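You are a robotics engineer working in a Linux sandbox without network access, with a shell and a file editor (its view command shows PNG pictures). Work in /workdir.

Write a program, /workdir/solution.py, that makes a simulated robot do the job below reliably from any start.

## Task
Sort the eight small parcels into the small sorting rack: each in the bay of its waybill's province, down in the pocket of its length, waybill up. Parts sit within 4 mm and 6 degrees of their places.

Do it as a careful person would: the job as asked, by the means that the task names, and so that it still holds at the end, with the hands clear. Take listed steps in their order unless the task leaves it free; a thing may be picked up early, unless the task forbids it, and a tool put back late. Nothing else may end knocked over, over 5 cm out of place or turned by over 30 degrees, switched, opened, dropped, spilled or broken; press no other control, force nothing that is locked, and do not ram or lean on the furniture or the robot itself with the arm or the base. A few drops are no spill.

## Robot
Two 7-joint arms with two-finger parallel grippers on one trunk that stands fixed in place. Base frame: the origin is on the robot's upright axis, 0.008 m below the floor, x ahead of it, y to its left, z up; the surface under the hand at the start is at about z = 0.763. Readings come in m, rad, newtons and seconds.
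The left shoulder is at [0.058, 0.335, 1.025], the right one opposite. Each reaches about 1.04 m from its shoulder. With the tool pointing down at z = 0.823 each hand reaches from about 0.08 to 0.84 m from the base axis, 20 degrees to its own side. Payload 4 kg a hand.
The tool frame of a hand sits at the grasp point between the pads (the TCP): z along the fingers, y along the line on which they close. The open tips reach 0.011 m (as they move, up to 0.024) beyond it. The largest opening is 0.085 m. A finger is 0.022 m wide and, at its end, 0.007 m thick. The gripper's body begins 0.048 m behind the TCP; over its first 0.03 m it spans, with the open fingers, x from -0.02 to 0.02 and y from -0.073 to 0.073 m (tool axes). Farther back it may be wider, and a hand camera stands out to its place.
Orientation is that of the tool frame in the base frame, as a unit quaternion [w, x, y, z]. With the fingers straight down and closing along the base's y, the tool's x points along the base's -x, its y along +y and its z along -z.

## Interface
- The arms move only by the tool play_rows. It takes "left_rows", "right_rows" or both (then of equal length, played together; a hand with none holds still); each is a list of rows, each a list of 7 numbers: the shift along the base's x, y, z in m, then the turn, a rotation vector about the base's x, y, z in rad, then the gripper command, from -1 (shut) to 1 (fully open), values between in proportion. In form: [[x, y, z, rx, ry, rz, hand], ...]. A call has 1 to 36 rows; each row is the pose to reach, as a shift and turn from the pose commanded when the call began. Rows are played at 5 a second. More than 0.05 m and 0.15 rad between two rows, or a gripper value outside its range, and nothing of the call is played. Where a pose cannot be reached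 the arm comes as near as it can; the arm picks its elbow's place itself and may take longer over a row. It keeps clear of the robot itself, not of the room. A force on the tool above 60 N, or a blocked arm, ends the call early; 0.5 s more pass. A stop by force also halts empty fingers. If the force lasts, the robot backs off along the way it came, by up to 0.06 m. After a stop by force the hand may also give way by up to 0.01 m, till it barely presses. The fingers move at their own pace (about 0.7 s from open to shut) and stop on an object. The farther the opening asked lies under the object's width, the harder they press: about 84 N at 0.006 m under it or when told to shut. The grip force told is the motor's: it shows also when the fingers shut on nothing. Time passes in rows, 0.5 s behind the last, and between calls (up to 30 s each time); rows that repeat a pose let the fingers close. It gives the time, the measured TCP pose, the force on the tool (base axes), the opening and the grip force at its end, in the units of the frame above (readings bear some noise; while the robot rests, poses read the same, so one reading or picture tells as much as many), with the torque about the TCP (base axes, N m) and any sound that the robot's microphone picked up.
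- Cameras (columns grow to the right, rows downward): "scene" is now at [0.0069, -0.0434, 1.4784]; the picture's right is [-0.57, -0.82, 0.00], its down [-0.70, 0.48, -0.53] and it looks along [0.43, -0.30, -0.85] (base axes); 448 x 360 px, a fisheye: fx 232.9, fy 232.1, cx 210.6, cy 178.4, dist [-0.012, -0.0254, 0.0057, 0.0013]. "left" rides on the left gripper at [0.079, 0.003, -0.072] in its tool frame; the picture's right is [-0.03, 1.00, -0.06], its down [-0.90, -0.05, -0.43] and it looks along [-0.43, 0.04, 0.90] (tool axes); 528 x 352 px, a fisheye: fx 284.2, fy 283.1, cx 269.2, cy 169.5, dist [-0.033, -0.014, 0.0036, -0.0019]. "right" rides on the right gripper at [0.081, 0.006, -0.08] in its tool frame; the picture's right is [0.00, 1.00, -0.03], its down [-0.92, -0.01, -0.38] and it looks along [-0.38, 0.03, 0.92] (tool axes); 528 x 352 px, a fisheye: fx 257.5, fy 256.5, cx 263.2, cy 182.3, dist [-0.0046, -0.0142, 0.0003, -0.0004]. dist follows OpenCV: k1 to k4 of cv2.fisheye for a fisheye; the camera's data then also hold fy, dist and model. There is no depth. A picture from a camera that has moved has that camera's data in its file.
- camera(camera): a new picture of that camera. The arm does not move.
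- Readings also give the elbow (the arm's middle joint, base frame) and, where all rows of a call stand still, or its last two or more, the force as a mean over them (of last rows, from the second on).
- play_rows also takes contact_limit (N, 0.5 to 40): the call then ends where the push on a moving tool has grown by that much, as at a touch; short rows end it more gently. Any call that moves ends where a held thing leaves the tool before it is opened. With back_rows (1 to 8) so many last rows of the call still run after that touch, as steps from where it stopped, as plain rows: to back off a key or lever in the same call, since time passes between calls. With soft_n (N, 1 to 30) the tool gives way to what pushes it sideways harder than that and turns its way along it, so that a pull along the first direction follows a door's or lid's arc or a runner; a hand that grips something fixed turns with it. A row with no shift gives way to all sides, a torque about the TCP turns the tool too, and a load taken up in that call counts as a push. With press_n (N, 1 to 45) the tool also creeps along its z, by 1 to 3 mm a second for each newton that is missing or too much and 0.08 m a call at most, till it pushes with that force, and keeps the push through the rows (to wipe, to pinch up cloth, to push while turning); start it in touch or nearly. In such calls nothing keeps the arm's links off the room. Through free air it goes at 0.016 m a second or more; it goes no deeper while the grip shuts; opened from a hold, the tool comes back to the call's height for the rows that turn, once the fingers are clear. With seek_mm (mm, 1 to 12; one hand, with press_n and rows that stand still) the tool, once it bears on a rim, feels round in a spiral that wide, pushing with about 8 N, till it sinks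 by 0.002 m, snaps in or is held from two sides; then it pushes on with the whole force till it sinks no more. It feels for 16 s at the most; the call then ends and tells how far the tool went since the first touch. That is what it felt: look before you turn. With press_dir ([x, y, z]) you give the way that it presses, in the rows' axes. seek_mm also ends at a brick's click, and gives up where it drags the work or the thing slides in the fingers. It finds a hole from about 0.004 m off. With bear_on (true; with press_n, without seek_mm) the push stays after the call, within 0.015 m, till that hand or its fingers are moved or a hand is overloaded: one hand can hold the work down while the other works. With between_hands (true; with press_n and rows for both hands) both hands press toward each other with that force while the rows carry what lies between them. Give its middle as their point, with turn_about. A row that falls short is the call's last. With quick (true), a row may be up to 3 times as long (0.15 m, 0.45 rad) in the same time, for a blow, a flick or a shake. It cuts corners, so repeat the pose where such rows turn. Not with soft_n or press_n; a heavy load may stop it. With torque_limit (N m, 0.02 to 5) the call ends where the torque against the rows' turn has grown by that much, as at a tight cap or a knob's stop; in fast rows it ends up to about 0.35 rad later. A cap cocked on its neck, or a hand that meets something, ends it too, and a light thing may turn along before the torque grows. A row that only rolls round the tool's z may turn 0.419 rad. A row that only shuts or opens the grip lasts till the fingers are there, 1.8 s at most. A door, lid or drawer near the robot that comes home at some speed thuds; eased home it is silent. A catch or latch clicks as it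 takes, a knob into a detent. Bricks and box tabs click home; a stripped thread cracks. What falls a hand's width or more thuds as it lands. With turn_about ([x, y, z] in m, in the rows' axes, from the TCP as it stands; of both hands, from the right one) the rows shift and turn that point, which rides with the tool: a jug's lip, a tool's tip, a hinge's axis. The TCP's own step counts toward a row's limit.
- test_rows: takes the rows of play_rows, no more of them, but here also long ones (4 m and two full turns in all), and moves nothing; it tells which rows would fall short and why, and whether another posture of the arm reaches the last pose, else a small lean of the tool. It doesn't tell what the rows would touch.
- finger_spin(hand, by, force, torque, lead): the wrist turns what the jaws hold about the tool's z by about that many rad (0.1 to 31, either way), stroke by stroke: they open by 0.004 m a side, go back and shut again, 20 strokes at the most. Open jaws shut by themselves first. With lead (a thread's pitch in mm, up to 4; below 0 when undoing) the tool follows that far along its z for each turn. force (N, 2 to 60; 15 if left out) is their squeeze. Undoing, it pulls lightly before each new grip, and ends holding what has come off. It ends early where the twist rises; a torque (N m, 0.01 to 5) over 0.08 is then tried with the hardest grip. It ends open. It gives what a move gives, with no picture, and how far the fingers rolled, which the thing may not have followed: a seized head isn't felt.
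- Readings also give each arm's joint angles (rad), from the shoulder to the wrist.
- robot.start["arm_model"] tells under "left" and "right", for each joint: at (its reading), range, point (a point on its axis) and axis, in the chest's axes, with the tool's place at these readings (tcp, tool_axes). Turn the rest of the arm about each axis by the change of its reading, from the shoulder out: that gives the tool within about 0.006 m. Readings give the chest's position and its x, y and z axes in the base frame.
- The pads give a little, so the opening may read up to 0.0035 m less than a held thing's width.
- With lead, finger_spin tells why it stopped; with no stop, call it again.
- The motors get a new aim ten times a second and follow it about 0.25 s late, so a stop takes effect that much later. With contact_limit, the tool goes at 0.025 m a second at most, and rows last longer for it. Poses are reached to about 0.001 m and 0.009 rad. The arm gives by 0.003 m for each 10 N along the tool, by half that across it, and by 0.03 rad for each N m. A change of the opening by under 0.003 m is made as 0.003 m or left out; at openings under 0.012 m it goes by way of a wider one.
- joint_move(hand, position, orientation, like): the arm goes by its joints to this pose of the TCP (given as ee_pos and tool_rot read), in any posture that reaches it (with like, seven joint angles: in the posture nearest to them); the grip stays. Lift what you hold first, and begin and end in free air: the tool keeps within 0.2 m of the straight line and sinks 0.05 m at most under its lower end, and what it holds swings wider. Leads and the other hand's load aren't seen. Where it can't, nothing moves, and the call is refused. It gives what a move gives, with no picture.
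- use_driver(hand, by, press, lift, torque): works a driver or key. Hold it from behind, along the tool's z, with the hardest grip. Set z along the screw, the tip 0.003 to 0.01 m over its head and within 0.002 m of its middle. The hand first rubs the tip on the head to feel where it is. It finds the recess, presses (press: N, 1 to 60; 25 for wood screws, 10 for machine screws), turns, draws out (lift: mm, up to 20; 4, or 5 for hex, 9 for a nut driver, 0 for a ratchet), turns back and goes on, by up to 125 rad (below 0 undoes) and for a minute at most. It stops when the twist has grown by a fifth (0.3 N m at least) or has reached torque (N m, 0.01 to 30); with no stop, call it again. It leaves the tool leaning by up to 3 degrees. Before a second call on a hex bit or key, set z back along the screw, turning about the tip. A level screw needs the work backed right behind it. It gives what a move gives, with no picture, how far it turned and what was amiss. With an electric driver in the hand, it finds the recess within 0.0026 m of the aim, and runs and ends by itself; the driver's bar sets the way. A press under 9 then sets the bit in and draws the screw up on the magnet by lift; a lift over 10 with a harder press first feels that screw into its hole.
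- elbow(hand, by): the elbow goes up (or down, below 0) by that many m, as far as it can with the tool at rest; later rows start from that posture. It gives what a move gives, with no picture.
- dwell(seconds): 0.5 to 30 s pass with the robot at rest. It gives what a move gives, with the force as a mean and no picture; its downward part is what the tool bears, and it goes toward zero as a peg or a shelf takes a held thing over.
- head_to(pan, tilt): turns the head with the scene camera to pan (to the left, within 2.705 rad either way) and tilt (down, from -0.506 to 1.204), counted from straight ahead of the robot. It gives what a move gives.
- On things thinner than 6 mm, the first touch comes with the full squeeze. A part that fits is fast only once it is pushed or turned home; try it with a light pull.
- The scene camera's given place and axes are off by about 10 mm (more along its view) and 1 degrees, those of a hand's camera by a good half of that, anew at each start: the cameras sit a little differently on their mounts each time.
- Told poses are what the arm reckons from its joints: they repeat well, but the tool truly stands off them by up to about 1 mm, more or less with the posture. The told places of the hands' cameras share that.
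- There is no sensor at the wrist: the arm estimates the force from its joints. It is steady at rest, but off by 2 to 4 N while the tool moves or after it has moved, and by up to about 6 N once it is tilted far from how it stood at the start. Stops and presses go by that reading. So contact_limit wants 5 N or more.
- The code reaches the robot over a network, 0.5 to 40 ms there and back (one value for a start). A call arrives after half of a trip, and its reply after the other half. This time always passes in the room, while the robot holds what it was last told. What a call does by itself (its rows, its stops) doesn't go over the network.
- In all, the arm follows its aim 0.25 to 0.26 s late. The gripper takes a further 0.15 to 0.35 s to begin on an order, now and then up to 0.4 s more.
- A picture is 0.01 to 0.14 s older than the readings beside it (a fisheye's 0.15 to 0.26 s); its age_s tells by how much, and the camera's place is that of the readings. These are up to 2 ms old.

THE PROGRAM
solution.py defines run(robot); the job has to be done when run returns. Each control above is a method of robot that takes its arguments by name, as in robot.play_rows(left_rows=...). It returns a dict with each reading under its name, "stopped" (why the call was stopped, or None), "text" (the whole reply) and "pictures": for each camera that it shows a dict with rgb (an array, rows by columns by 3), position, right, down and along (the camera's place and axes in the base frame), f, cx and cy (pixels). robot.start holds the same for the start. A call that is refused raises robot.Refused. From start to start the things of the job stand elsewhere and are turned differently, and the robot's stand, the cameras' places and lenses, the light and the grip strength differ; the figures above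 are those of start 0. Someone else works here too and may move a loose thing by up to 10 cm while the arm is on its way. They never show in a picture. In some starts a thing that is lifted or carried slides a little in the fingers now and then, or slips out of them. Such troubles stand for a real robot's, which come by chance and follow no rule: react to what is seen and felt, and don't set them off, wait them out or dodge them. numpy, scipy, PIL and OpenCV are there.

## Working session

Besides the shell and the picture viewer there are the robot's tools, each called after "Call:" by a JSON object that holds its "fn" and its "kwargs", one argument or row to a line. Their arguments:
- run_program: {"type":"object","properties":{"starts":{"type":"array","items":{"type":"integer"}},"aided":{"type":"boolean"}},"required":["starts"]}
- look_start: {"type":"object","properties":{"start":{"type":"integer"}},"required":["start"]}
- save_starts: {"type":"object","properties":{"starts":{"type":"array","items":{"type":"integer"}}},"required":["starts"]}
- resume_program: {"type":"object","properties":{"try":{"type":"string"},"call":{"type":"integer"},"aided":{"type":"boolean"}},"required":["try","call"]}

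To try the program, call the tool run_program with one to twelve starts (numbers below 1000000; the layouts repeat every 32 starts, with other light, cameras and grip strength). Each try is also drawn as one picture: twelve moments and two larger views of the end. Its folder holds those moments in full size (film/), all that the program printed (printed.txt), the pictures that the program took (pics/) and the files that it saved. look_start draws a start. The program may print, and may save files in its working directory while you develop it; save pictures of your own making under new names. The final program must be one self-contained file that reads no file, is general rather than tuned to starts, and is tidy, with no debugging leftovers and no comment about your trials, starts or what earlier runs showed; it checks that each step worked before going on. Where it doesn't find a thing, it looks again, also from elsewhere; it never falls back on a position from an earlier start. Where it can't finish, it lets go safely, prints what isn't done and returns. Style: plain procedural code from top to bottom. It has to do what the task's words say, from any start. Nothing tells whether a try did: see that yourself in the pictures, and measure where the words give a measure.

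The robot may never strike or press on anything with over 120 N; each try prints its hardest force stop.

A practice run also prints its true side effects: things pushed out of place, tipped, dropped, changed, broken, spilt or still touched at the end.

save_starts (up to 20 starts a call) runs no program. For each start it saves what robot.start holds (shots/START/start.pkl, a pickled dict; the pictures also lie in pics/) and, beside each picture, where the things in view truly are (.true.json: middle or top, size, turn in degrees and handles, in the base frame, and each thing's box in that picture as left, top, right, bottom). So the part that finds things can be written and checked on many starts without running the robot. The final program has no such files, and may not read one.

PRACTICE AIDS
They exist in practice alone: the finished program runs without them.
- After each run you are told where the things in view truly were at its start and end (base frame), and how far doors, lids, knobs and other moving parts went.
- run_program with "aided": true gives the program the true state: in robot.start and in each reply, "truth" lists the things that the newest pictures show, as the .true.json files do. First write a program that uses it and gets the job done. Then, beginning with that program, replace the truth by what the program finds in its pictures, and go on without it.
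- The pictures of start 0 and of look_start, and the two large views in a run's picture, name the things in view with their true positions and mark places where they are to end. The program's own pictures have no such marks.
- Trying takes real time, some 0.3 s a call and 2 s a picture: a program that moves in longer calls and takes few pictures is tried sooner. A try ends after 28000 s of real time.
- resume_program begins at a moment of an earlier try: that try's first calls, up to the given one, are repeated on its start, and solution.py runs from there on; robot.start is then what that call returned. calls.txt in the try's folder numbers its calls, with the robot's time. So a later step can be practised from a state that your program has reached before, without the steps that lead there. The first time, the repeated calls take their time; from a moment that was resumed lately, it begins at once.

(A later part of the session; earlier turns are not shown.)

Call:
{"fn": "run_program", "kwargs": {
  "starts": [2,6,12,13,14,16,17,18,19,21],
  "aided": true
}}

```text
start 2: the program ran to its end; ended at 817 s after 399 calls; force stops 5, the hardest at 77 N; side effects: small shandong short broken; small henan long broken; picture: runs/021_start2/film.png
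truly, at the start (base frame, m): long small parcel middle [0.587, 0.345, 0.775], turned 58.0 degrees; short small parcel middle [0.541, 0.266, 0.778], turned -152.0 degrees; short small parcel middle [0.767, -0.376, 0.776], turned 61.0 degrees; long small parcel middle [0.744, -0.289, 0.773], turned -86.0 degrees; short small parcel middle [0.74, 0.318, 0.779], turned -145.0 degrees; long small parcel middle [0.59, -0.402, 0.774], turned -69.0 degrees; long small parcel middle [0.732, 0.215, 0.776], turned -95.0 degrees; short small parcel middle [0.573, -0.311, 0.777], turned -91.0 degrees; small sorting rack middle [0.611, -0.04, 0.788], turned -90.0 degrees; grey post tray middle [0.649, 0.289, 0.757], turned -101.0 degrees; green post tray middle [0.671, -0.341, 0.757], turned -84.0 degrees
truly, at the end (base frame, m): long small parcel middle [0.586, 0.345, 0.775], turned 59.0 degrees; short small parcel middle [0.53, -0.004, 0.796], turned -90.0 degrees; short small parcel middle [0.687, 0.001, 0.83], turned 89.0 degrees; long small parcel middle [0.546, -0.08, 0.783], turned -91.0 degrees; short small parcel middle [0.512, 0.067, 0.789], turned -83.0 degrees; long small parcel middle [0.702, 0.08, 0.828], turned -90.0 degrees; long small parcel middle [0.559, 0.185, 0.775], turned 79.0 degrees; short small parcel middle [0.686, -0.161, 0.831], turned -90.0 degrees; grey post tray middle [0.649, 0.289, 0.757], turned -101.0 degrees; green post tray middle [0.671, -0.342, 0.757], turned -84.0 degrees
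shut 44.6 57.3
give 0.18 0.8
LOST ('ZHEJIANG', 'short') False
LOST ('JIANGSU', 'long') False
LOST ('SHANDONG', 'long') False
LOST ('SHANDONG', 'short') False
LOST ('HENAN', 'long') False
LOST ('HENAN', 'long') True
LOST ('HENAN', 'short') True
LOST ('ZHEJIANG', 'long') False
not sorted: [('ZHEJIANG', 'long'), ('HENAN', 'long'), ('HENAN', 'short'), ('SHANDONG', 'short')]

start 6: the program ran to its end; ended at 355 s after 182 calls; force stops 0; side effects: none; picture: runs/021_start6/film.png
truly, at the start (base frame, m): long small parcel middle [0.593, -0.423, 0.789], turned 95.0 degrees; short small parcel middle [0.456, 0.388, 0.792], turned 151.0 degrees; short small parcel middle [0.445, -0.384, 0.79], turned -143.0 degrees; long small parcel middle [0.479, 0.282, 0.787], turned -91.0 degrees; short small parcel middle [0.61, -0.334, 0.793], turned 71.0 degrees; long small parcel middle [0.465, -0.27, 0.788], turned 81.0 degrees; long small parcel middle [0.623, 0.419, 0.79], turned -71.0 degrees; short small parcel middle [0.618, 0.314, 0.791], turned -115.0 degrees; small sorting rack middle [0.556, -0.002, 0.803], turned -81.0 degrees; grey post tray middle [0.539, -0.355, 0.771], turned -100.0 degrees; green post tray middle [0.554, 0.354, 0.771], turned -76.0 degrees
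truly, at the end (base frame, m): long small parcel middle [0.654, -0.031, 0.845], turned 99.0 degrees; short small parcel middle [0.466, 0.027, 0.803], turned 99.0 degrees; short small parcel middle [0.625, 0.052, 0.846], turned -81.0 degrees; long small parcel middle [0.495, -0.055, 0.797], turned -81.0 degrees; short small parcel middle [0.493, -0.136, 0.804], turned 99.0 degrees; long small parcel middle [0.628, 0.134, 0.844], turned 99.0 degrees; long small parcel middle [0.47, 0.11, 0.8], turned -81.0 degrees; short small parcel middle [0.65, -0.114, 0.847], turned -81.0 degrees; grey post tray middle [0.539, -0.355, 0.771], turned -100.0 degrees; green post tray middle [0.554, 0.354, 0.771], turned -76.0 degrees
shut 57.7 53.1
give 0.07 2.8
not sorted: []

start 12: the program ran to its end; ended at 392 s after 198 calls; force stops 0; side effects: none; picture: runs/021_start12/film.png
truly, at the start (base frame, m): long small parcel middle [0.745, -0.323, 0.769], turned 65.0 degrees; short small parcel middle [0.736, -0.196, 0.772], turned -97.0 degrees; short small parcel middle [0.589, -0.336, 0.77], turned 55.0 degrees; long small parcel middle [0.644, 0.464, 0.767], turned 64.0 degrees; short small parcel middle [0.634, 0.362, 0.773], turned 108.0 degrees; long small parcel middle [0.586, -0.246, 0.768], turned 102.0 degrees; long small parcel middle [0.508, 0.354, 0.77], turned -174.0 degrees; short small parcel middle [0.518, 0.461, 0.771], turned 81.0 degrees; grey post tray middle [0.674, -0.274, 0.753], turned 100.0 degrees; green post tray middle [0.582, 0.401, 0.753], turned 88.0 degrees; small sorting rack middle [0.586, 0.054, 0.781], turned -80.0 degrees
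truly, at the end (base frame, m): long small parcel middle [0.675, 0.03, 0.82], turned 100.0 degrees; short small parcel middle [0.504, 0.081, 0.781], turned -80.0 degrees; short small parcel middle [0.648, 0.105, 0.821], turned 100.0 degrees; long small parcel middle [0.531, 0.005, 0.776], turned 100.0 degrees; short small parcel middle [0.53, -0.07, 0.782], turned 100.0 degrees; long small parcel middle [0.65, 0.18, 0.819], turned 100.0 degrees; long small parcel middle [0.505, 0.154, 0.779], turned -80.0 degrees; short small parcel middle [0.674, -0.045, 0.822], turned 100.0 degrees; green post tray middle [0.582, 0.401, 0.753], turned 88.0 degrees; grey post tray middle [0.674, -0.275, 0.753], turned 100.0 degrees
shut 25.3 27.0
give 0.05 2.7
LOST ('ZHEJIANG', 'long') False
not sorted: []

start 13: the program ran to its end; ended at 352 s after 185 calls; force stops 0; side effects: none; picture: runs/021_start13/film.png
truly, at the start (base frame, m): long small parcel middle [0.543, -0.377, 0.773], turned 81.0 degrees; short small parcel middle [0.67, -0.378, 0.776], turned -111.0 degrees; short small parcel middle [0.771, 0.387, 0.774], turned 86.0 degrees; long small parcel middle [0.786, 0.302, 0.771], turned 92.0 degrees; short small parcel middle [0.523, -0.282, 0.777], turned 76.0 degrees; long small parcel middle [0.636, 0.368, 0.772], turned 83.0 degrees; long small parcel middle [0.665, -0.286, 0.774], turned 92.0 degrees; short small parcel middle [0.647, 0.275, 0.775], turned -94.0 degrees; green post tray middle [0.608, -0.339, 0.755], turned -89.0 degrees; small sorting rack middle [0.629, 0.009, 0.787], turned -93.0 degrees; grey post tray middle [0.698, 0.335, 0.755], turned -83.0 degrees
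truly, at the end (base frame, m): long small parcel middle [0.722, -0.04, 0.831], turned 86.0 degrees; short small parcel middle [0.546, 0.058, 0.787], turned -93.0 degrees; short small parcel middle [0.713, 0.048, 0.832], turned 87.0 degrees; long small parcel middle [0.555, -0.032, 0.782], turned 87.0 degrees; short small parcel middle [0.536, -0.114, 0.788], turned 87.0 degrees; long small parcel middle [0.733, 0.131, 0.83], turned 86.0 degrees; long small parcel middle [0.567, 0.141, 0.785], turned 87.0 degrees; short small parcel middle [0.702, -0.125, 0.834], turned -94.0 degrees; green post tray middle [0.608, -0.339, 0.755], turned -89.0 degrees; grey post tray middle [0.698, 0.335, 0.755], turned -83.0 degrees
shut 74.4 70.7
give -0.0 4.6
not sorted: []

start 14: the program ran to its end; ended at 368 s after 190 calls; force stops 0; side effects: none; picture: runs/021_start14/film.png
truly, at the start (base frame, m): long small parcel middle [0.513, 0.228, 0.778], turned -78.0 degrees; short small parcel middle [0.481, -0.438, 0.781], turned 65.0 degrees; short small parcel middle [0.491, 0.332, 0.779], turned 1.0 degrees; long small parcel middle [0.642, -0.461, 0.776], turned -88.0 degrees; short small parcel middle [0.637, 0.257, 0.782], turned 138.0 degrees; long small parcel middle [0.476, -0.347, 0.777], turned 78.0 degrees; long small parcel middle [0.653, 0.36, 0.779], turned -85.0 degrees; short small parcel middle [0.636, -0.345, 0.78], turned 81.0 degrees; small sorting rack middle [0.565, -0.063, 0.791], turned -88.0 degrees; green post tray middle [0.572, 0.293, 0.76], turned -85.0 degrees
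truly, at the end (base frame, m): long small parcel middle [0.659, -0.103, 0.835], turned -88.0 degrees; short small parcel middle [0.479, -0.022, 0.791], turned 92.0 degrees; short small parcel middle [0.641, -0.016, 0.836], turned 92.0 degrees; long small parcel middle [0.498, -0.107, 0.786], turned -88.0 degrees; short small parcel middle [0.485, -0.191, 0.793], turned 92.0 degrees; long small parcel middle [0.655, 0.066, 0.834], turned 92.0 degrees; long small parcel middle [0.494, 0.061, 0.789], turned -88.0 degrees; short small parcel middle [0.647, -0.185, 0.837], turned 92.0 degrees; grey post tray middle [0.567, -0.403, 0.76], turned -88.0 degrees; green post tray middle [0.572, 0.292, 0.76], turned -85.0 degrees
shut 59.7 59.6
give 0.21 3.7
not sorted: []

start 16: the program ran to its end; ended at 372 s after 186 calls; force stops 0; side effects: none; picture: runs/021_start16/film.png
truly, at the start (base frame, m): long small parcel middle [0.717, -0.217, 0.774], turned 87.0 degrees; short small parcel middle [0.712, -0.3, 0.777], turned 129.0 degrees; short small parcel middle [0.581, -0.181, 0.775], turned -52.0 degrees; long small parcel middle [0.691, 0.387, 0.772], turned 84.0 degrees; short small parcel middle [0.703, 0.471, 0.778], turned -47.0 degrees; long small parcel middle [0.543, 0.452, 0.773], turned -178.0 degrees; long small parcel middle [0.585, -0.285, 0.775], turned -89.0 degrees; short small parcel middle [0.542, 0.356, 0.776], turned -85.0 degrees; small sorting rack middle [0.603, 0.084, 0.786], turned -100.0 degrees; green post tray middle [0.659, -0.235, 0.758], turned -103.0 degrees; grey post tray middle [0.622, 0.416, 0.758], turned -82.0 degrees
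truly, at the end (base frame, m): long small parcel middle [0.678, 0.032, 0.824], turned 79.0 degrees; short small parcel middle [0.536, 0.136, 0.786], turned 80.0 degrees; short small parcel middle [0.678, 0.111, 0.825], turned -100.0 degrees; long small parcel middle [0.536, 0.057, 0.781], turned 80.0 degrees; short small parcel middle [0.509, -0.011, 0.787], turned -100.0 degrees; long small parcel middle [0.705, 0.178, 0.824], turned 80.0 degrees; long small parcel middle [0.563, 0.206, 0.784], turned -100.0 degrees; short small parcel middle [0.651, -0.038, 0.826], turned -100.0 degrees; grey post tray middle [0.622, 0.416, 0.758], turned -82.0 degrees; green post tray middle [0.659, -0.235, 0.758], turned -103.0 degrees
shut 26.3 19.9
give 0.18 2.3
not sorted: []

start 17: the program ran to its end; ended at 441 s after 214 calls; force stops 0; side effects: small jiangsu short broken; small henan long broken; picture: runs/021_start17/film.png
truly, at the start (base frame, m): long small parcel middle [0.702, 0.177, 0.767], turned 97.0 degrees; short small parcel middle [0.699, 0.271, 0.77], turned 137.0 degrees; short small parcel middle [0.564, 0.159, 0.768], turned -96.0 degrees; long small parcel middle [0.584, -0.426, 0.765], turned -100.0 degrees; short small parcel middle [0.698, -0.437, 0.771], turned -116.0 degrees; long small parcel middle [0.567, 0.248, 0.766], turned 100.0 degrees; long small parcel middle [0.724, -0.364, 0.768], turned 50.0 degrees; short small parcel middle [0.568, -0.334, 0.769], turned -106.0 degrees; grey post tray middle [0.648, 0.211, 0.752], turned -83.0 degrees; green post tray middle [0.643, -0.399, 0.752], turned -96.0 degrees; small sorting rack middle [0.669, -0.094, 0.779], turned -93.0 degrees
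truly, at the end (base frame, m): long small parcel middle [0.75, -0.137, 0.818], turned 87.0 degrees; short small parcel middle [0.596, -0.052, 0.779], turned 87.0 degrees; short small parcel middle [0.565, 0.159, 0.768], turned -96.0 degrees; long small parcel middle [0.607, -0.13, 0.775], turned -93.0 degrees; short small parcel middle [0.589, -0.201, 0.78], turned -93.0 degrees; long small parcel middle [0.758, 0.013, 0.817], turned 87.0 degrees; long small parcel middle [0.725, -0.364, 0.768], turned 50.0 degrees; short small parcel middle [0.732, -0.207, 0.82], turned -93.0 degrees; green post tray middle [0.643, -0.399, 0.752], turned -96.0 degrees; grey post tray middle [0.648, 0.211, 0.752], turned -83.0 degrees
shut 44.5 45.2
give 0.06 1.0
not sorted: [('JIANGSU', 'long'), ('JIANGSU', 'short'), ('HENAN', 'long')]

start 18: the program ran to its end; ended at 369 s after 186 calls; force stops 0; side effects: none; picture: runs/021_start18/film.png
truly, at the start (base frame, m): long small parcel middle [0.505, -0.466, 0.779], turned 95.0 degrees; short small parcel middle [0.52, -0.361, 0.782], turned 64.0 degrees; short small parcel middle [0.614, -0.542, 0.78], turned 76.0 degrees; long small parcel middle [0.641, -0.449, 0.777], turned 52.0 degrees; short small parcel middle [0.569, 0.175, 0.783], turned 167.0 degrees; long small parcel middle [0.701, 0.136, 0.778], turned -102.0 degrees; long small parcel middle [0.558, 0.275, 0.78], turned 104.0 degrees; short small parcel middle [0.712, 0.253, 0.781], turned 145.0 degrees; green post tray middle [0.58, -0.45, 0.761], turned -118.0 degrees; grey post tray middle [0.633, 0.215, 0.761], turned -97.0 degrees; small sorting rack middle [0.617, -0.102, 0.792], turned -96.0 degrees
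truly, at the end (base frame, m): long small parcel middle [0.704, -0.153, 0.834], turned 84.0 degrees; short small parcel middle [0.542, -0.052, 0.792], turned 84.0 degrees; short small parcel middle [0.698, -0.068, 0.835], turned 84.0 degrees; long small parcel middle [0.547, -0.137, 0.787], turned 84.0 degrees; short small parcel middle [0.524, -0.215, 0.793], turned -96.0 degrees; long small parcel middle [0.722, 0.009, 0.833], turned -96.0 degrees; long small parcel middle [0.564, 0.025, 0.79], turned 84.0 degrees; short small parcel middle [0.68, -0.232, 0.836], turned 84.0 degrees; green post tray middle [0.58, -0.45, 0.761], turned -118.0 degrees; grey post tray middle [0.634, 0.215, 0.761], turned -97.0 degrees
shut 62.2 51.9
give 0.27 4.1
not sorted: []

start 19: the program ran to its end; ended at 362 s after 185 calls; force stops 0; side effects: none; picture: runs/021_start19/film.png
truly, at the start (base frame, m): long small parcel middle [0.455, -0.457, 0.773], turned -116.0 degrees; short small parcel middle [0.65, 0.106, 0.776], turned 90.0 degrees; short small parcel middle [0.462, -0.558, 0.774], turned 77.0 degrees; long small parcel middle [0.49, 0.105, 0.771], turned -81.0 degrees; short small parcel middle [0.615, -0.451, 0.777], turned 128.0 degrees; long small parcel middle [0.604, -0.54, 0.772], turned 119.0 degrees; long small parcel middle [0.675, 0.186, 0.774], turned 94.0 degrees; short small parcel middle [0.499, 0.21, 0.775], turned 4.0 degrees; small sorting rack middle [0.537, -0.149, 0.787], turned -90.0 degrees; grey post tray middle [0.524, -0.5, 0.756], turned -86.0 degrees; green post tray middle [0.582, 0.152, 0.756], turned -94.0 degrees
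truly, at the end (base frame, m): long small parcel middle [0.628, -0.191, 0.828], turned -90.0 degrees; short small parcel middle [0.454, -0.107, 0.787], turned 90.0 degrees; short small parcel middle [0.612, -0.106, 0.829], turned 90.0 degrees; long small parcel middle [0.471, -0.191, 0.781], turned -90.0 degrees; short small parcel middle [0.457, -0.27, 0.788], turned 90.0 degrees; long small parcel middle [0.629, -0.026, 0.827], turned 91.0 degrees; long small parcel middle [0.47, -0.027, 0.785], turned 90.0 degrees; short small parcel middle [0.614, -0.27, 0.831], turned 90.0 degrees; grey post tray middle [0.524, -0.5, 0.756], turned -86.0 degrees; green post tray middle [0.582, 0.152, 0.756], turned -94.0 degrees
shut 59.4 55.5
give 0.27 3.2
not sorted: []

start 21: the program ran to its end; ended at 378 s after 191 calls; force stops 0; side effects: none; picture: runs/021_start21/film.png
truly, at the start (base frame, m): long small parcel middle [0.697, -0.419, 0.778], turned 134.0 degrees; short small parcel middle [0.781, 0.246, 0.78], turned -99.0 degrees; short small parcel middle [0.539, -0.379, 0.779], turned 96.0 degrees; long small parcel middle [0.618, 0.288, 0.776], turned -11.0 degrees; short small parcel middle [0.632, 0.381, 0.781], turned 76.0 degrees; long small parcel middle [0.803, 0.364, 0.777], turned 166.0 degrees; long small parcel middle [0.564, -0.29, 0.779], turned -78.0 degrees; short small parcel middle [0.692, -0.31, 0.779], turned 146.0 degrees; grey post tray middle [0.628, -0.361, 0.761], turned 84.0 degrees; small sorting rack middle [0.611, -0.019, 0.79], turned -89.0 degrees; green post tray middle [0.708, 0.323, 0.761], turned 82.0 degrees
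truly, at the end (base frame, m): long small parcel middle [0.696, -0.055, 0.829], turned 91.0 degrees; short small parcel middle [0.533, 0.019, 0.79], turned -89.0 degrees; short small parcel middle [0.681, 0.022, 0.83], turned 91.0 degrees; long small parcel middle [0.551, -0.059, 0.785], turned -89.0 degrees; short small parcel middle [0.537, -0.133, 0.791], turned 91.0 degrees; long small parcel middle [0.694, 0.097, 0.828], turned 91.0 degrees; long small parcel middle [0.547, 0.094, 0.788], turned -89.0 degrees; short small parcel middle [0.684, -0.129, 0.831], turned 92.0 degrees; grey post tray middle [0.628, -0.361, 0.761], turned 84.0 degrees; green post tray middle [0.708, 0.323, 0.761], turned 82.0 degrees
shut 72.1 54.0
give 0.16 4.8
not sorted: []
```

```bash
cd /workdir && wc -l src/*.py && cat src/a_base.py src/c_move.py
```

```text
  208 src/a_base.py
  312 src/b_see.py
   99 src/c_move.py
  103 src/d_survey.py
  100 src/e_plan.py
  160 src/f_work.py
   22 src/z_grip.py
   81 src/z_log.py
 1085 total
"""Sort eight small parcels into the sorting rack by province and length.

The hand cameras find the rack and are calibrated on it. Each waybill is then read and located by matching its
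print, and each parcel is gripped across its width, measured again in the fingers and lowered into its pocket.

Poses are 4 x 4 matrices in the base frame. The rack's frame lies on the table under its middle, with x toward its
back. A parcel's frame lies in the middle of its waybill, with x along its length and z out of the waybill. Sizes
of rack and parcels are design sizes, to be multiplied by the scale that is measured on the rack.
"""
import base64
import itertools
import zlib

import cv2
import numpy as np
from scipy.linalg import block_diag
from scipy.optimize import linear_sum_assignment
from scipy.spatial.transform import Rotation

PARCEL_WIDTH = 0.052
PARCEL_LENGTH = {"long": 0.115, "short": 0.085}
PARCEL_HEIGHTS = {"long": (0.036, 0.042), "short": (0.042, 0.048)}
TRAY_FLOOR = 0.004

RACK_HALF_WIDTH = 0.160
ROW_DEPTH = 0.155
ROWS = ((-ROW_DEPTH, 0.016), (0.0, 0.060))  # front edge and floor height of each step
BAYS = [(front, middle, floor) for front, floor in ROWS for middle in (0.0802, -0.0802)]
POCKET_SIDE = {"long": 0.039, "short": -0.039}
POCKET_FRONT = 0.0306
POCKET_PLAY = 0.0023
WALL = 0.0023
RIM = 0.0137
POCKET_DEPTH = 0.0157
PLATE_SPAN = (0.001, 0.0272)
PLATE_HALF_WIDTH = 0.0773
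PLATE_TOP = 0.0132
TABLE, BODY, BLUE, PLATE, OTHER = range(5)

HANDS = {"left": 1, "right": -1}
SHOULDER = np.array([0.058, 0.335, 1.025])
ARM_REACH = 0.728  # from the shoulder to the wrist
WRIST_LENGTH = 0.31  # from the wrist to the TCP
ARM_DOUBT = (0.0005, 0.001)  # how far a hand may be shifted and turned from its reading
FULL_OPENING = 0.085
LIGHT_GRIP = 2.2
FIRM_SQUEEZE = 0.0038
FIRM_CARTON = 8000.0  # the stiffness, in N/m, from which on a carton bears a firm grip
RELEASE_GAP = 0.0045
TRAVEL_HEIGHT = 0.18
WRIST_PARTS = [((-0.04, -0.04, -0.16), (0.04, 0.04, -0.08)), ((0.04, -0.02, -0.11), (0.1, 0.02, -0.06))]
UP = np.array([0.0, 0.0, 1.0])

# The waybills' print: one 70 x 42 picture for each province, 1 mm a pixel, ink from 0 to 7.
PROVINCES = ("JIANGSU", "ZHEJIANG", "HENAN", "SHANDONG")
WAYBILL_PRINT = """
@@TPL@@
"""
INK = np.frombuffer(zlib.decompress(base64.b64decode(WAYBILL_PRINT)), np.uint8).reshape(4, 70, 42)
WAYBILLS = dict(zip(PROVINCES, 1 - INK.astype(np.float32) * 0.12))
KINDS = list(itertools.product(PROVINCES, PARCEL_LENGTH))


# ---------------------------------------------------------------- geometry

def frame(position=(0, 0, 0), turn=(0, 0, 0)):
    pose = np.eye(4)
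    pose[:3, :3] = Rotation.from_rotvec(turn).as_matrix()
    pose[:3, 3] = position
    return pose


def apply(pose, points):
    return np.asarray(points) @ pose[:3, :3].T + pose[:3, 3]


def local(pose, points):
    return (np.asarray(points) - pose[:3, 3]) @ pose[:3, :3]


def moved(pose, shift=(0, 0, 0), turn=(0, 0, 0)):
    """The pose shifted and turned about its own origin, both in base axes."""
    result = frame(pose[:3, 3] + shift, turn)
    result[:3, :3] = result[:3, :3] @ pose[:3, :3]
    return result


def at_height(pose, height):
    return moved(pose, UP * (height - pose[2, 3]))


def offset(start, end):
    """The shift and the turn that lead from one pose to another, in base axes."""
    return end[:3, 3] - start[:3, 3], Rotation.from_matrix(end[:3, :3] @ start[:3, :3].T).as_rotvec()


def norm(vector):
    return np.linalg.norm(vector, axis=-1)


def unit(vector):
    return vector / np.maximum(norm(vector), 1e-12)[..., None]


def near(pose, other, distance, angle):
    shift, turn = offset(pose, other)
    return norm(shift) <= distance and norm(turn) <= angle


def heading(pose):
    return np.arctan2(-pose[0, 1], pose[1, 1])


def grid(rows, columns, pitch):
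    """Points in a frame's xy plane, laid out like a picture that has x upward and y to the left."""
    x, y = np.mgrid[:rows, :columns]
    return np.dstack([(rows - 1) / 2 - x, (columns - 1) / 2 - y, 0 * x]) * pitch


def box_points(low, high, counts=(2, 2, 2)):
    return np.array(list(itertools.product(*map(np.linspace, low, high, counts))))


def box_distance(box, points):
    """How far points lie outside a box (pose, low corner, high corner); below zero inside it."""
    pose, low, high = box
    excess = abs(local(pose, points) - (low + high) / 2) - (high - low) / 2
    return norm(np.maximum(excess, 0)) + np.minimum(excess.max(-1), 0)


def pocket_middle(bay, length):
    front, middle, floor = BAYS[bay]
    return np.array([front + POCKET_FRONT + POCKET_PLAY + PARCEL_LENGTH[length] / 2,
                     middle + POCKET_SIDE[length], floor])


def rack_parts():
    """The rack as boxes: low corners, high corners and materials."""
    parts = [(front, -RACK_HALF_WIDTH, 0, front + ROW_DEPTH, RACK_HALF_WIDTH, floor, BODY) for front, floor in ROWS]
    for bay, (front, middle, floor) in enumerate(BAYS):
        parts.append((front + PLATE_SPAN[0], middle - PLATE_HALF_WIDTH, floor,
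                      front + PLATE_SPAN[1], middle + PLATE_HALF_WIDTH, floor + PLATE_TOP, PLATE))
        for length, size in PARCEL_LENGTH.items():
            x, y, _ = pocket_middle(bay, length)
            a, b, top = size / 2 + POCKET_PLAY, PARCEL_WIDTH / 2 + POCKET_PLAY, floor + RIM
            parts += [(x - a - WALL, y - b - WALL, floor, x + a + WALL, y - b, top, BLUE),
                      (x - a - WALL, y + b, floor, x + a + WALL, y + b + WALL, top, BLUE),
                      (x - a - WALL, y - b, floor, x - a, y + b, top, BLUE),
                      (x + a, y - b, floor, x + a + WALL, y + b, top, BLUE)]
    parts = np.array(parts)
    return parts[:, :3], parts[:, 3:6], parts[:, 6].astype(int)


def rack_edge_points(lows, highs):
    """Points along the level edges of the rack's boxes, and the edges' directions."""
    points, directions = [], []
    for low, high in zip(lows, highs):
        for axis in np.eye(3)[:2]:
            count = int((high - low) @ axis / 0.007)
            if count > 1:
                edge = box_points(low + 0.005 * axis, high - 0.005 * axis, np.where(axis, count, 2))
                points.append(edge)
                directions.append(np.tile(axis, (len(edge), 1)))
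    return np.vstack(points), np.vstack(directions)


RACK_LOWS, RACK_HIGHS, RACK_MATERIALS = rack_parts()
EDGE_POINTS, EDGE_DIRECTIONS = rack_edge_points(RACK_LOWS[2:], RACK_HIGHS[2:])


def parcel_size(job, kind):
    height = job["heights"].get(kind, np.mean(PARCEL_HEIGHTS[kind[1]]))
    return job["scale"] * np.array([PARCEL_LENGTH[kind[1]], PARCEL_WIDTH, height])


def parcel_box(job, kind, pose):
    size = parcel_size(job, kind)
    return pose, size * [-0.5, -0.5, -1], size * [0.5, 0.5, 0]


def parcel_points(job, kind, pose, counts=(2, 2, 2)):
    _, low, high = parcel_box(job, kind, pose)
    return apply(pose, box_points(low, high, counts))


def pocket_pose(job, pocket):
    """The middle of the floor of the pocket that is meant for this kind of parcel."""
    middle = pocket_middle(job["bays"][pocket[0]], pocket[1])
    return job["rack"] @ frame(job["scale"] * (middle + UP * (RIM - POCKET_DEPTH)))


def tip_reach(opening):
    """How far the fingertips reach beyond the TCP; they swing on links as they open."""
    return np.sqrt(0.057 ** 2 - (opening / 2 - 0.0063) ** 2) - 0.033


def hand_parts(opening):
    """The hand as boxes in the tool frame: pads, their backs, knuckles and links, then the palm."""
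    y, tip = opening / 2, tip_reach(opening)
    parts = []
    for side in (1, -1):
        parts += [((-0.011, side * y, tip - 0.038), (0.011, side * (y + 0.0075), tip)),
                  ((-0.008, side * y, tip - 0.038), (0.008, side * (y + 0.012), tip - 0.011)),
                  ((-0.019, side * y, tip - 0.060), (0.019, side * (y + 0.014), tip - 0.039)),
                  ((-0.014, side * y, -0.080), (0.014, side * (y + 0.031), tip - 0.045))]
    return parts + [((-0.02, -0.045, -0.08), (0.02, 0.045, -0.048))]



# ---------------------------------------------------------------- moving

def tool_pose(job, hand):
    w, x, y, z = job["readings"][hand + "_tool_rot"]
    return frame(job["readings"][hand + "_ee_pos"], Rotation.from_quat([x, y, z, w]).as_rotvec())


def hand_pose(position, yaw, tilt, roll=0.0):
    """Fingers down, the camera on the side given by yaw, and the fingers leaning toward that side by tilt."""
    return frame(position, Rotation.from_euler("ZYX", [yaw, -tilt, np.pi + roll]).as_rotvec())


def hand_numbers(pose):
    """The position, yaw, tilt and roll of a hand's pose."""
    return np.r_[pose[:3, 3], Rotation.from_matrix(pose[:3, :3] * [1, -1, -1]).as_euler("ZYX") * [1, -1, 1]]


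def shoulder(hand):
    return SHOULDER * [1, HANDS[hand], 1]


def overreach(hand, pose):
    return norm(apply(pose, [0, 0, -WRIST_LENGTH]) - shoulder(hand)) - ARM_REACH


def within_reach(hand, pose, pivot=None):
    """The pose, leant about the pivot (or else the TCP) as far as the arm needs it to reach there."""
    pivot = pose[:3, 3] if pivot is None else pivot
    lean = frame(pivot, 0.01 * unit(np.cross(shoulder(hand) - pivot, pose[:3, 2]))) @ frame(-pivot)
    for _ in range(70):
        if overreach(hand, pose) <= 0:
            break
        pose = lean @ pose
    return pose


def subdivided(poses, step):
    """Poses along the given ones, at most a step apart; the wrist never turns by way of its stop."""
    result = poses[:1]
    for start, end in zip(map(hand_numbers, poses), map(hand_numbers, poses[1:])):
        count = int(max(norm((end - start)[:3]), norm((end - start)[3:]) / 2.7) / step) + 1
        result += [hand_pose(numbers[:3], *numbers[3:]) for numbers in np.linspace(start, end, count + 1)[1:]]
    return result


def play(job, hand, steps, **options):
    """Play steps (shift and turn) with the hand's present opening; gives why the call stopped, or None."""
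    command = float(np.clip(2 * job["opening"][hand] / FULL_OPENING - 1, -1, 1))
    reply = job["robot"].play_rows(**{hand + "_rows": [[*np.ravel(step).tolist(), command] for step in steps]},
                                   **options)
    job["readings"].update(reply)
    return reply["stopped"]


def move(job, hand, poses, step=0.03, **options):
    """Move through the poses and come to rest; tells whether the hand got there without a stop."""
    poses = [within_reach(hand, pose) for pose in subdivided([tool_pose(job, hand), *poses], step)[1:]]
    poses = subdivided([tool_pose(job, hand), *poses], 0.04)[1:] + poses[-1:] * 2
    for first in range(0, len(poses), 26):
        start, part = tool_pose(job, hand), poses[first:first + 26]
        stopped = play(job, hand, [offset(start, pose) for pose in part], **options)
        if stopped or not near(tool_pose(job, hand), part[-1], 0.004, 0.035):
            return False
    return True


def set_opening(job, hand, opening):
    job["opening"][hand] = min(opening, FULL_OPENING)
    play(job, hand, np.zeros((3, 6)))


def travel(job, hand, pose):
    """Take the empty hand to a pose, over all that stands on the table."""
    start, height = tool_pose(job, hand), job["rack"][2, 3] + TRAVEL_HEIGHT
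    return move(job, hand, [at_height(end, height) for end in (start, pose) if end[2, 3] < height] + [pose])


def park(job, hand, beyond=0.0):
    """Take the hand to its own side, well beyond the rack and the given y."""
    side, tool = HANDS[hand], tool_pose(job, hand)
    outward = max(side * job["rack"][1, 3] + 0.42, min(side * beyond + 0.25, 0.62), 0.38)
    if side * tool[1, 3] < outward - 0.02 or not near(tool, hand_pose((0.42, tool[1, 3], 1.08), 0, 0.3), 0.03, 0.2):
        travel(job, hand, hand_pose((0.42, side * outward, 1.08), 0, 0.3))


def make_room(job, hand, pose):
    job["busy_hand"] = hand
    for other in set(HANDS) - {hand}:
        park(job, other, pose[1, 3])


def turn_cameras_outward(job):
    """Park both hands, each wrist turning toward the middle of its range."""
    for hand, side in HANDS.items():
        wrist = job["readings"][hand + "_joint angles"][6]
        play(job, hand, [np.r_[0, 0, 0, 0.1 * side * np.sign(wrist) * UP]])
        park(job, hand)
```

```bash
cd /workdir && cat src/f_work.py src/z_log.py tmp/build.sh
```

```text
# ---------------------------------------------------------------- handling a parcel

def is_holding(job, hand):
    readings = job["readings"]
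    return readings[hand + "_grip_force"] > 0.7 and readings[hand + "_grip_width"] > 0.025


def raised(tool, rise):
    """The tool drawn up along the plane of its pads."""
    return moved(tool, rise * unit(UP - tool[2, 1] * tool[:3, 1]))


def reach_for(job, plan):
    """Bring the open fingers around the parcel, looking on the way; gives the last view, or None if it has moved."""
    hand, kind = plan["hand"], plan["kind"]
    make_room(job, hand, job["parcels"][kind])
    job["opening"][hand] = plan["opening"]
    for rise in (0.07, 0.038, 0):
        expected = job["parcels"][kind]
        pick = expected @ plan["flip"] @ plan["grip"]
        if rise > 0.05:
            arrived = travel(job, hand, raised(pick, rise))
        else:
            arrived = move(job, hand, [raised(pick, 0.038), raised(pick, rise)], contact_limit=7)
        view = take_view(job, hand)
        if kind not in note_parcels(job, view, [expected[2, 3]]):
            job["parcels"].pop(kind, None)
            return None
        if not arrived or not near(job["parcels"][kind], expected, 0.012, 0.12) or kind not in unsorted(job):
            return None
    return view


def close_on(job, hand, opening):
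    """Close the fingers to an opening, coming from a clearly wider one; gives how far a parcel holds them off it."""
    if job["opening"][hand] < opening + 0.003:
        set_opening(job, hand, opening + 0.005)
    set_opening(job, hand, opening)
    return job["readings"][hand + "_grip_width"] - opening if is_holding(job, hand) else 0.0


def grip_parcel(job, view, kind, pose, narrowest):
    """Grip no harder than the cartons bear, as a first light grip shows; tells whether the fingers hold the parcel."""
    hand, width = view["hand"], parcel_size(job, kind)[1]
    if not job["firm"]:
        for opening in np.arange(width - 0.0006, narrowest - 0.003, -0.00025):
            if close_on(job, hand, opening) > 0.0006 or job["readings"][hand + "_grip_force"] >= LIGHT_GRIP:
                break
    if job["firm"] is None and is_holding(job, hand):
        (*_, before), (_, match, after) = [align_waybill(job, seen, pose, kind[0], squeeze=0.1)
                                           for seen in (view, take_view(job, hand))]
        print("give", round((before - after) * width * 1e3, 2), job["readings"][hand + "_grip_force"])
        if match > 0.8:
            job["firm"] = job["readings"][hand + "_grip_force"] > FIRM_CARTON * width * (before - after)
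    if job["firm"]:
        for opening in np.arange(width - FIRM_SQUEEZE, narrowest - 0.005, -0.0031):
            if close_on(job, hand, opening) > 0.0016:
                break
    return is_holding(job, hand)


def measure_held(job, view, kind, held, bias):
    """Find the waybill between the fingers, also if it has slid; gives its pose in the tool frame, or None."""
    for pitch, down, along in itertools.product((0, 0.25, -0.25), (0, 0.01), (0, 0.006, -0.006, 0.012, -0.012)):
        guess = view["tool"] @ held @ frame((along, 0, -down), (0, pitch, 0))
        pose, match, _ = align_waybill(job, view, guess, kind[0], 0.3, 0.03)
        if match > 0.8:
            return np.linalg.inv(view["tool"]) @ pose @ bias
    return None


def put_in_pocket(job, plan, held, bias):
    """Carry the parcel over its pocket and lower it in; tells whether it is seen to sit on the pocket's floor."""
    hand, kind, pocket = plan["hand"], plan["kind"], plan["pocket"]
    goal = seat_pose(job, kind, pocket) @ plan["flip"] @ np.linalg.inv(held)
    if not move(job, hand, carrying_path(job, hand, parcel_points(job, kind, held, (7, 3, 2)), goal)):
        return False
    correction, lowered = np.zeros(3), False
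    for _ in range(16):
        view = take_view(job, hand)
        held = measure_held(job, view, kind, held, bias) if is_holding(job, hand) else None
        if held is None:
            return False
        tool = view["tool"]
        track_rack(job, dict(view, clear=masked(job, view, view["clear"],
                                                [parcel_points(job, kind, tool @ held, (7, 3, 2))], 3)))
        if is_seated(job, kind, tool @ held, pocket):
            job["parcels"][kind] = tool @ held
            return True
        if lowered:
            # Caught on a rim, the parcel tips toward the side on which there is room.
            correction = 0.5 * correction + 0.0017 * unit((tool @ held)[:3, 2] * [1, 1, 0])
        goal = moved(seat_pose(job, kind, pocket) @ plan["flip"] @ np.linalg.inv(held), correction)
        over_rim = moved(goal, UP * (job["scale"] * POCKET_DEPTH + 0.006))
        lowered = not lowered and near(tool, over_rim, 0.003, 0.04)
        if lowered:
            move(job, hand, [over_rim, moved(goal, -0.001 * UP)], contact_limit=6)
        else:
            height = max(tool[2, 3], over_rim[2, 3] + 0.008)
            move(job, hand, [at_height(tool, height), at_height(over_rim, height), over_rim], step=0.015)
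    return False


def let_go(job, hand):
    """Open the fingers a little and draw them out upward."""
    set_opening(job, hand, job["readings"][hand + "_grip_width"] + 2 * RELEASE_GAP)
    move(job, hand, [raised(tool_pose(job, hand), 0.05)], step=0.015)


def transfer(job, plan):
    """Try to bring one parcel into its pocket, and note where it is afterward."""
    hand, kind = plan["hand"], plan["kind"]
    view = reach_for(job, plan)
    if not view:
        return
    pose = job["parcels"].pop(kind)
    height = (pose[2, 3] - job["rack"][2, 3]) / job["scale"] - TRAY_FLOOR
    if abs(height - np.mean(PARCEL_HEIGHTS[kind[1]])) < 0.008:
        job["heights"].setdefault(kind, height)
    bias = np.linalg.inv(align_waybill(job, view, pose, kind[0], 0.3, 0.03)[0]) @ pose
    if grip_parcel(job, view, kind, pose, parcel_size(job, kind)[1]) and not put_in_pocket(job, plan, np.linalg.inv(view["tool"]) @ pose, bias):
        print("LOST", kind, is_holding(job, hand))
        if is_holding(job, hand):
            move(job, hand, [at_height(tool_pose(job, hand), job["rack"][2, 3] + 0.03)], contact_limit=7)
        let_go(job, hand)
        job["opening"][hand] = FULL_OPENING
        target = at_height(tool_pose(job, hand), job["rack"][2, 3] + 0.06)[:3, 3]
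        for yaw, tilt in ((0, 0.4), (1.2, 0.9), (0, 0.9), (-1.2, 0.9), (0, 0)):
            if kind in note_parcels(job, look_at(job, hand, target, yaw, tilt, 0.3), target[2] + np.array([-0.01, 0.025, 0.06])):
                break
        return
    let_go(job, hand)
    note_parcels(job, take_view(job, hand))


# ---------------------------------------------------------------- the job

def run(robot):
    job = {"robot": robot, "readings": dict(robot.start), "opening": dict.fromkeys(HANDS, FULL_OPENING),
           "rack": frame((0.6, 0, 0.755)), "scale": 1.0, "mount_error": {hand: np.zeros(6) for hand in HANDS},
           "parcels": {}, "heights": {}, "busy_hand": None, "firm": None}
    job["mount"] = {hand: np.linalg.inv(tool_pose(job, hand)) @ told_camera(robot.start["pictures"][hand])
                    for hand in HANDS}
    turn_cameras_outward(job)
    survey_rack(job)
    searches = 0
    for _ in range(30):
        plan = plan_next(job, [kind for kind in unsorted(job) if kind in job["parcels"]])
        if plan:
            transfer(job, plan)
        elif unsorted(job) and searches < 2:
            searches += 1
            look_at_trays(job)
        else:
            break
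    look_at(job, job["busy_hand"], apply(job["rack"], 0.08 * UP), 0, 0.4, 0.35)
    for hand in HANDS:
        park(job, hand)
    print("not sorted:", unsorted(job))
import pickle as _pickle, sys as _sys, time as _time, traceback as _tb
np.set_printoptions(suppress=True, linewidth=200, precision=2)
_LOG = []
_F = open("log.txt", "w")
_T0 = _time.time()


def _say(*a):
    print(*a, file=_F, flush=True)


class _Proxy:
    def __init__(self, robot):
        self._r, self.start, self.Refused, self.n, self.last = robot, robot.start, robot.Refused, 0, dict(robot.start)

    def __getattr__(self, name):
        def call(**kw):
            f, chain, job = _sys._getframe(1), [], None
            while f and f.f_code.co_name != "run":
                chain.append(f.f_code.co_name)
                job = f.f_locals.get("job", job)
                f = f.f_back
            chain = "<".join(c for c in chain if c not in ("play", "take_view", "<genexpr>", "_w"))
            try:
                r = getattr(self._r, name)(**kw)
            except self.Refused as e:
                _say("REFUSED", name, chain, e)
                raise
            self.n += 1
            self.last.update(r)
            entry = dict(n=self.n, name=name, kw=kw, chain=chain, reply=r, last={k: v for k, v in self.last.items() if k.startswith(("left", "right", "time"))})
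            if job is not None:
                entry["job"] = _pickle.loads(_pickle.dumps({k: v for k, v in job.items() if k not in ("robot", "readings")}))
            _LOG.append(entry)
            if name == "camera":
                _say(self.n, "PIC", kw["camera"], chain, round(_time.time() - _T0), round(_time.process_time()))
            else:
                h = "left" if "left_rows" in kw or kw.get("hand") == "left" else "right"
                nums = hand_numbers(tool_pose({"readings": r}, h))
                _say(self.n, f"{r['time_s']:.1f}", h[0], chain, np.round(nums[:3] * 1e3, 1), np.round(np.degrees(nums[3:]), 1), "F", r[h + "_force"],
                     "g", r[h + "_grip_width"], r[h + "_grip_force"], np.round(r[h + "_joint angles"], 1), "STOP " + str(r["stopped"]) if r["stopped"] else "")
            return r
        return call


def _wrap(name, show):
    f = globals()[name]

    def _w(*a, **k):
        r = f(*a, **k)
        try:
            _say("   ", name, show(r, *a))
        except Exception as e:
            _say("   ", name, "show failed", repr(e))
        return r
    globals()[name] = _w


def _six(p):
    return None if p is None else np.r_[p[:3, 3] * 1e3, Rotation.from_matrix(p[:3, :3]).as_euler("ZYX", degrees=True)].round(1)


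_wrap("plan_next", lambda r, *a: r and {k: (hand_numbers(v)[[0, 2, 4]].round(3) if k == "grip" else round(v[0, 0]) if k == "flip" else round(float(v), 4) if isinstance(v, float) else v) for k, v in r.items() if not isinstance(v, np.ndarray) or k in ("grip", "flip")})
_wrap("fit_rack", lambda r, job, *a: (round(r[1], 2), r[2], _six(np.linalg.inv(job["rack"]) @ r[0]["rack"])[:4]))
_wrap("measure_held", lambda r, *a: None if r is None else (hand_numbers(np.linalg.inv(r)) * [1e3, 1e3, 1e3, 57.3, 57.3, 57.3]).round(1))
_wrap("note_parcels", lambda r, job, *a: [k[0][:3] + k[1][0] for k in r])
_run = run


def run(robot):
    t0 = _time.time()
    try:
        proxy = _Proxy(robot)
        shut = [proxy.play_rows(left_rows=[[0] * 6 + [c]] * 3, right_rows=[[0] * 6 + [c]] * 3) for c in (-1, 1)][0]
        print("shut", shut["left_grip_force"], shut["right_grip_force"])
        _run(proxy)
    except BaseException:
        _tb.print_exc(file=_F)
        print('CRASH', _tb.format_exc()[-300:])
    _say("real time", _time.time() - t0)
    _pickle.dump([dict(n=0, name="start", reply=robot.start)] + _LOG, open("log.pkl", "wb"))
#!/bin/bash
# build.sh [dev]: joins src/*.py into solution.py
cd /workdir
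python3 - "$@" <<'P'
import glob,sys
s=''.join(open(f).read() for f in sorted(glob.glob('src/[a-y]_*.py'))).replace('@@TPL@@',open('src/tpl.txt').read()).rstrip()+'\n'
open('tmp/sol.py','w').write(s)
if len(sys.argv)>1:
    for a in sys.argv[1:]:
        if a!='clean': s+='\n\n'+open(f'src/z_{a}.py').read()
    open('solution.py','w').write(s)
P
```

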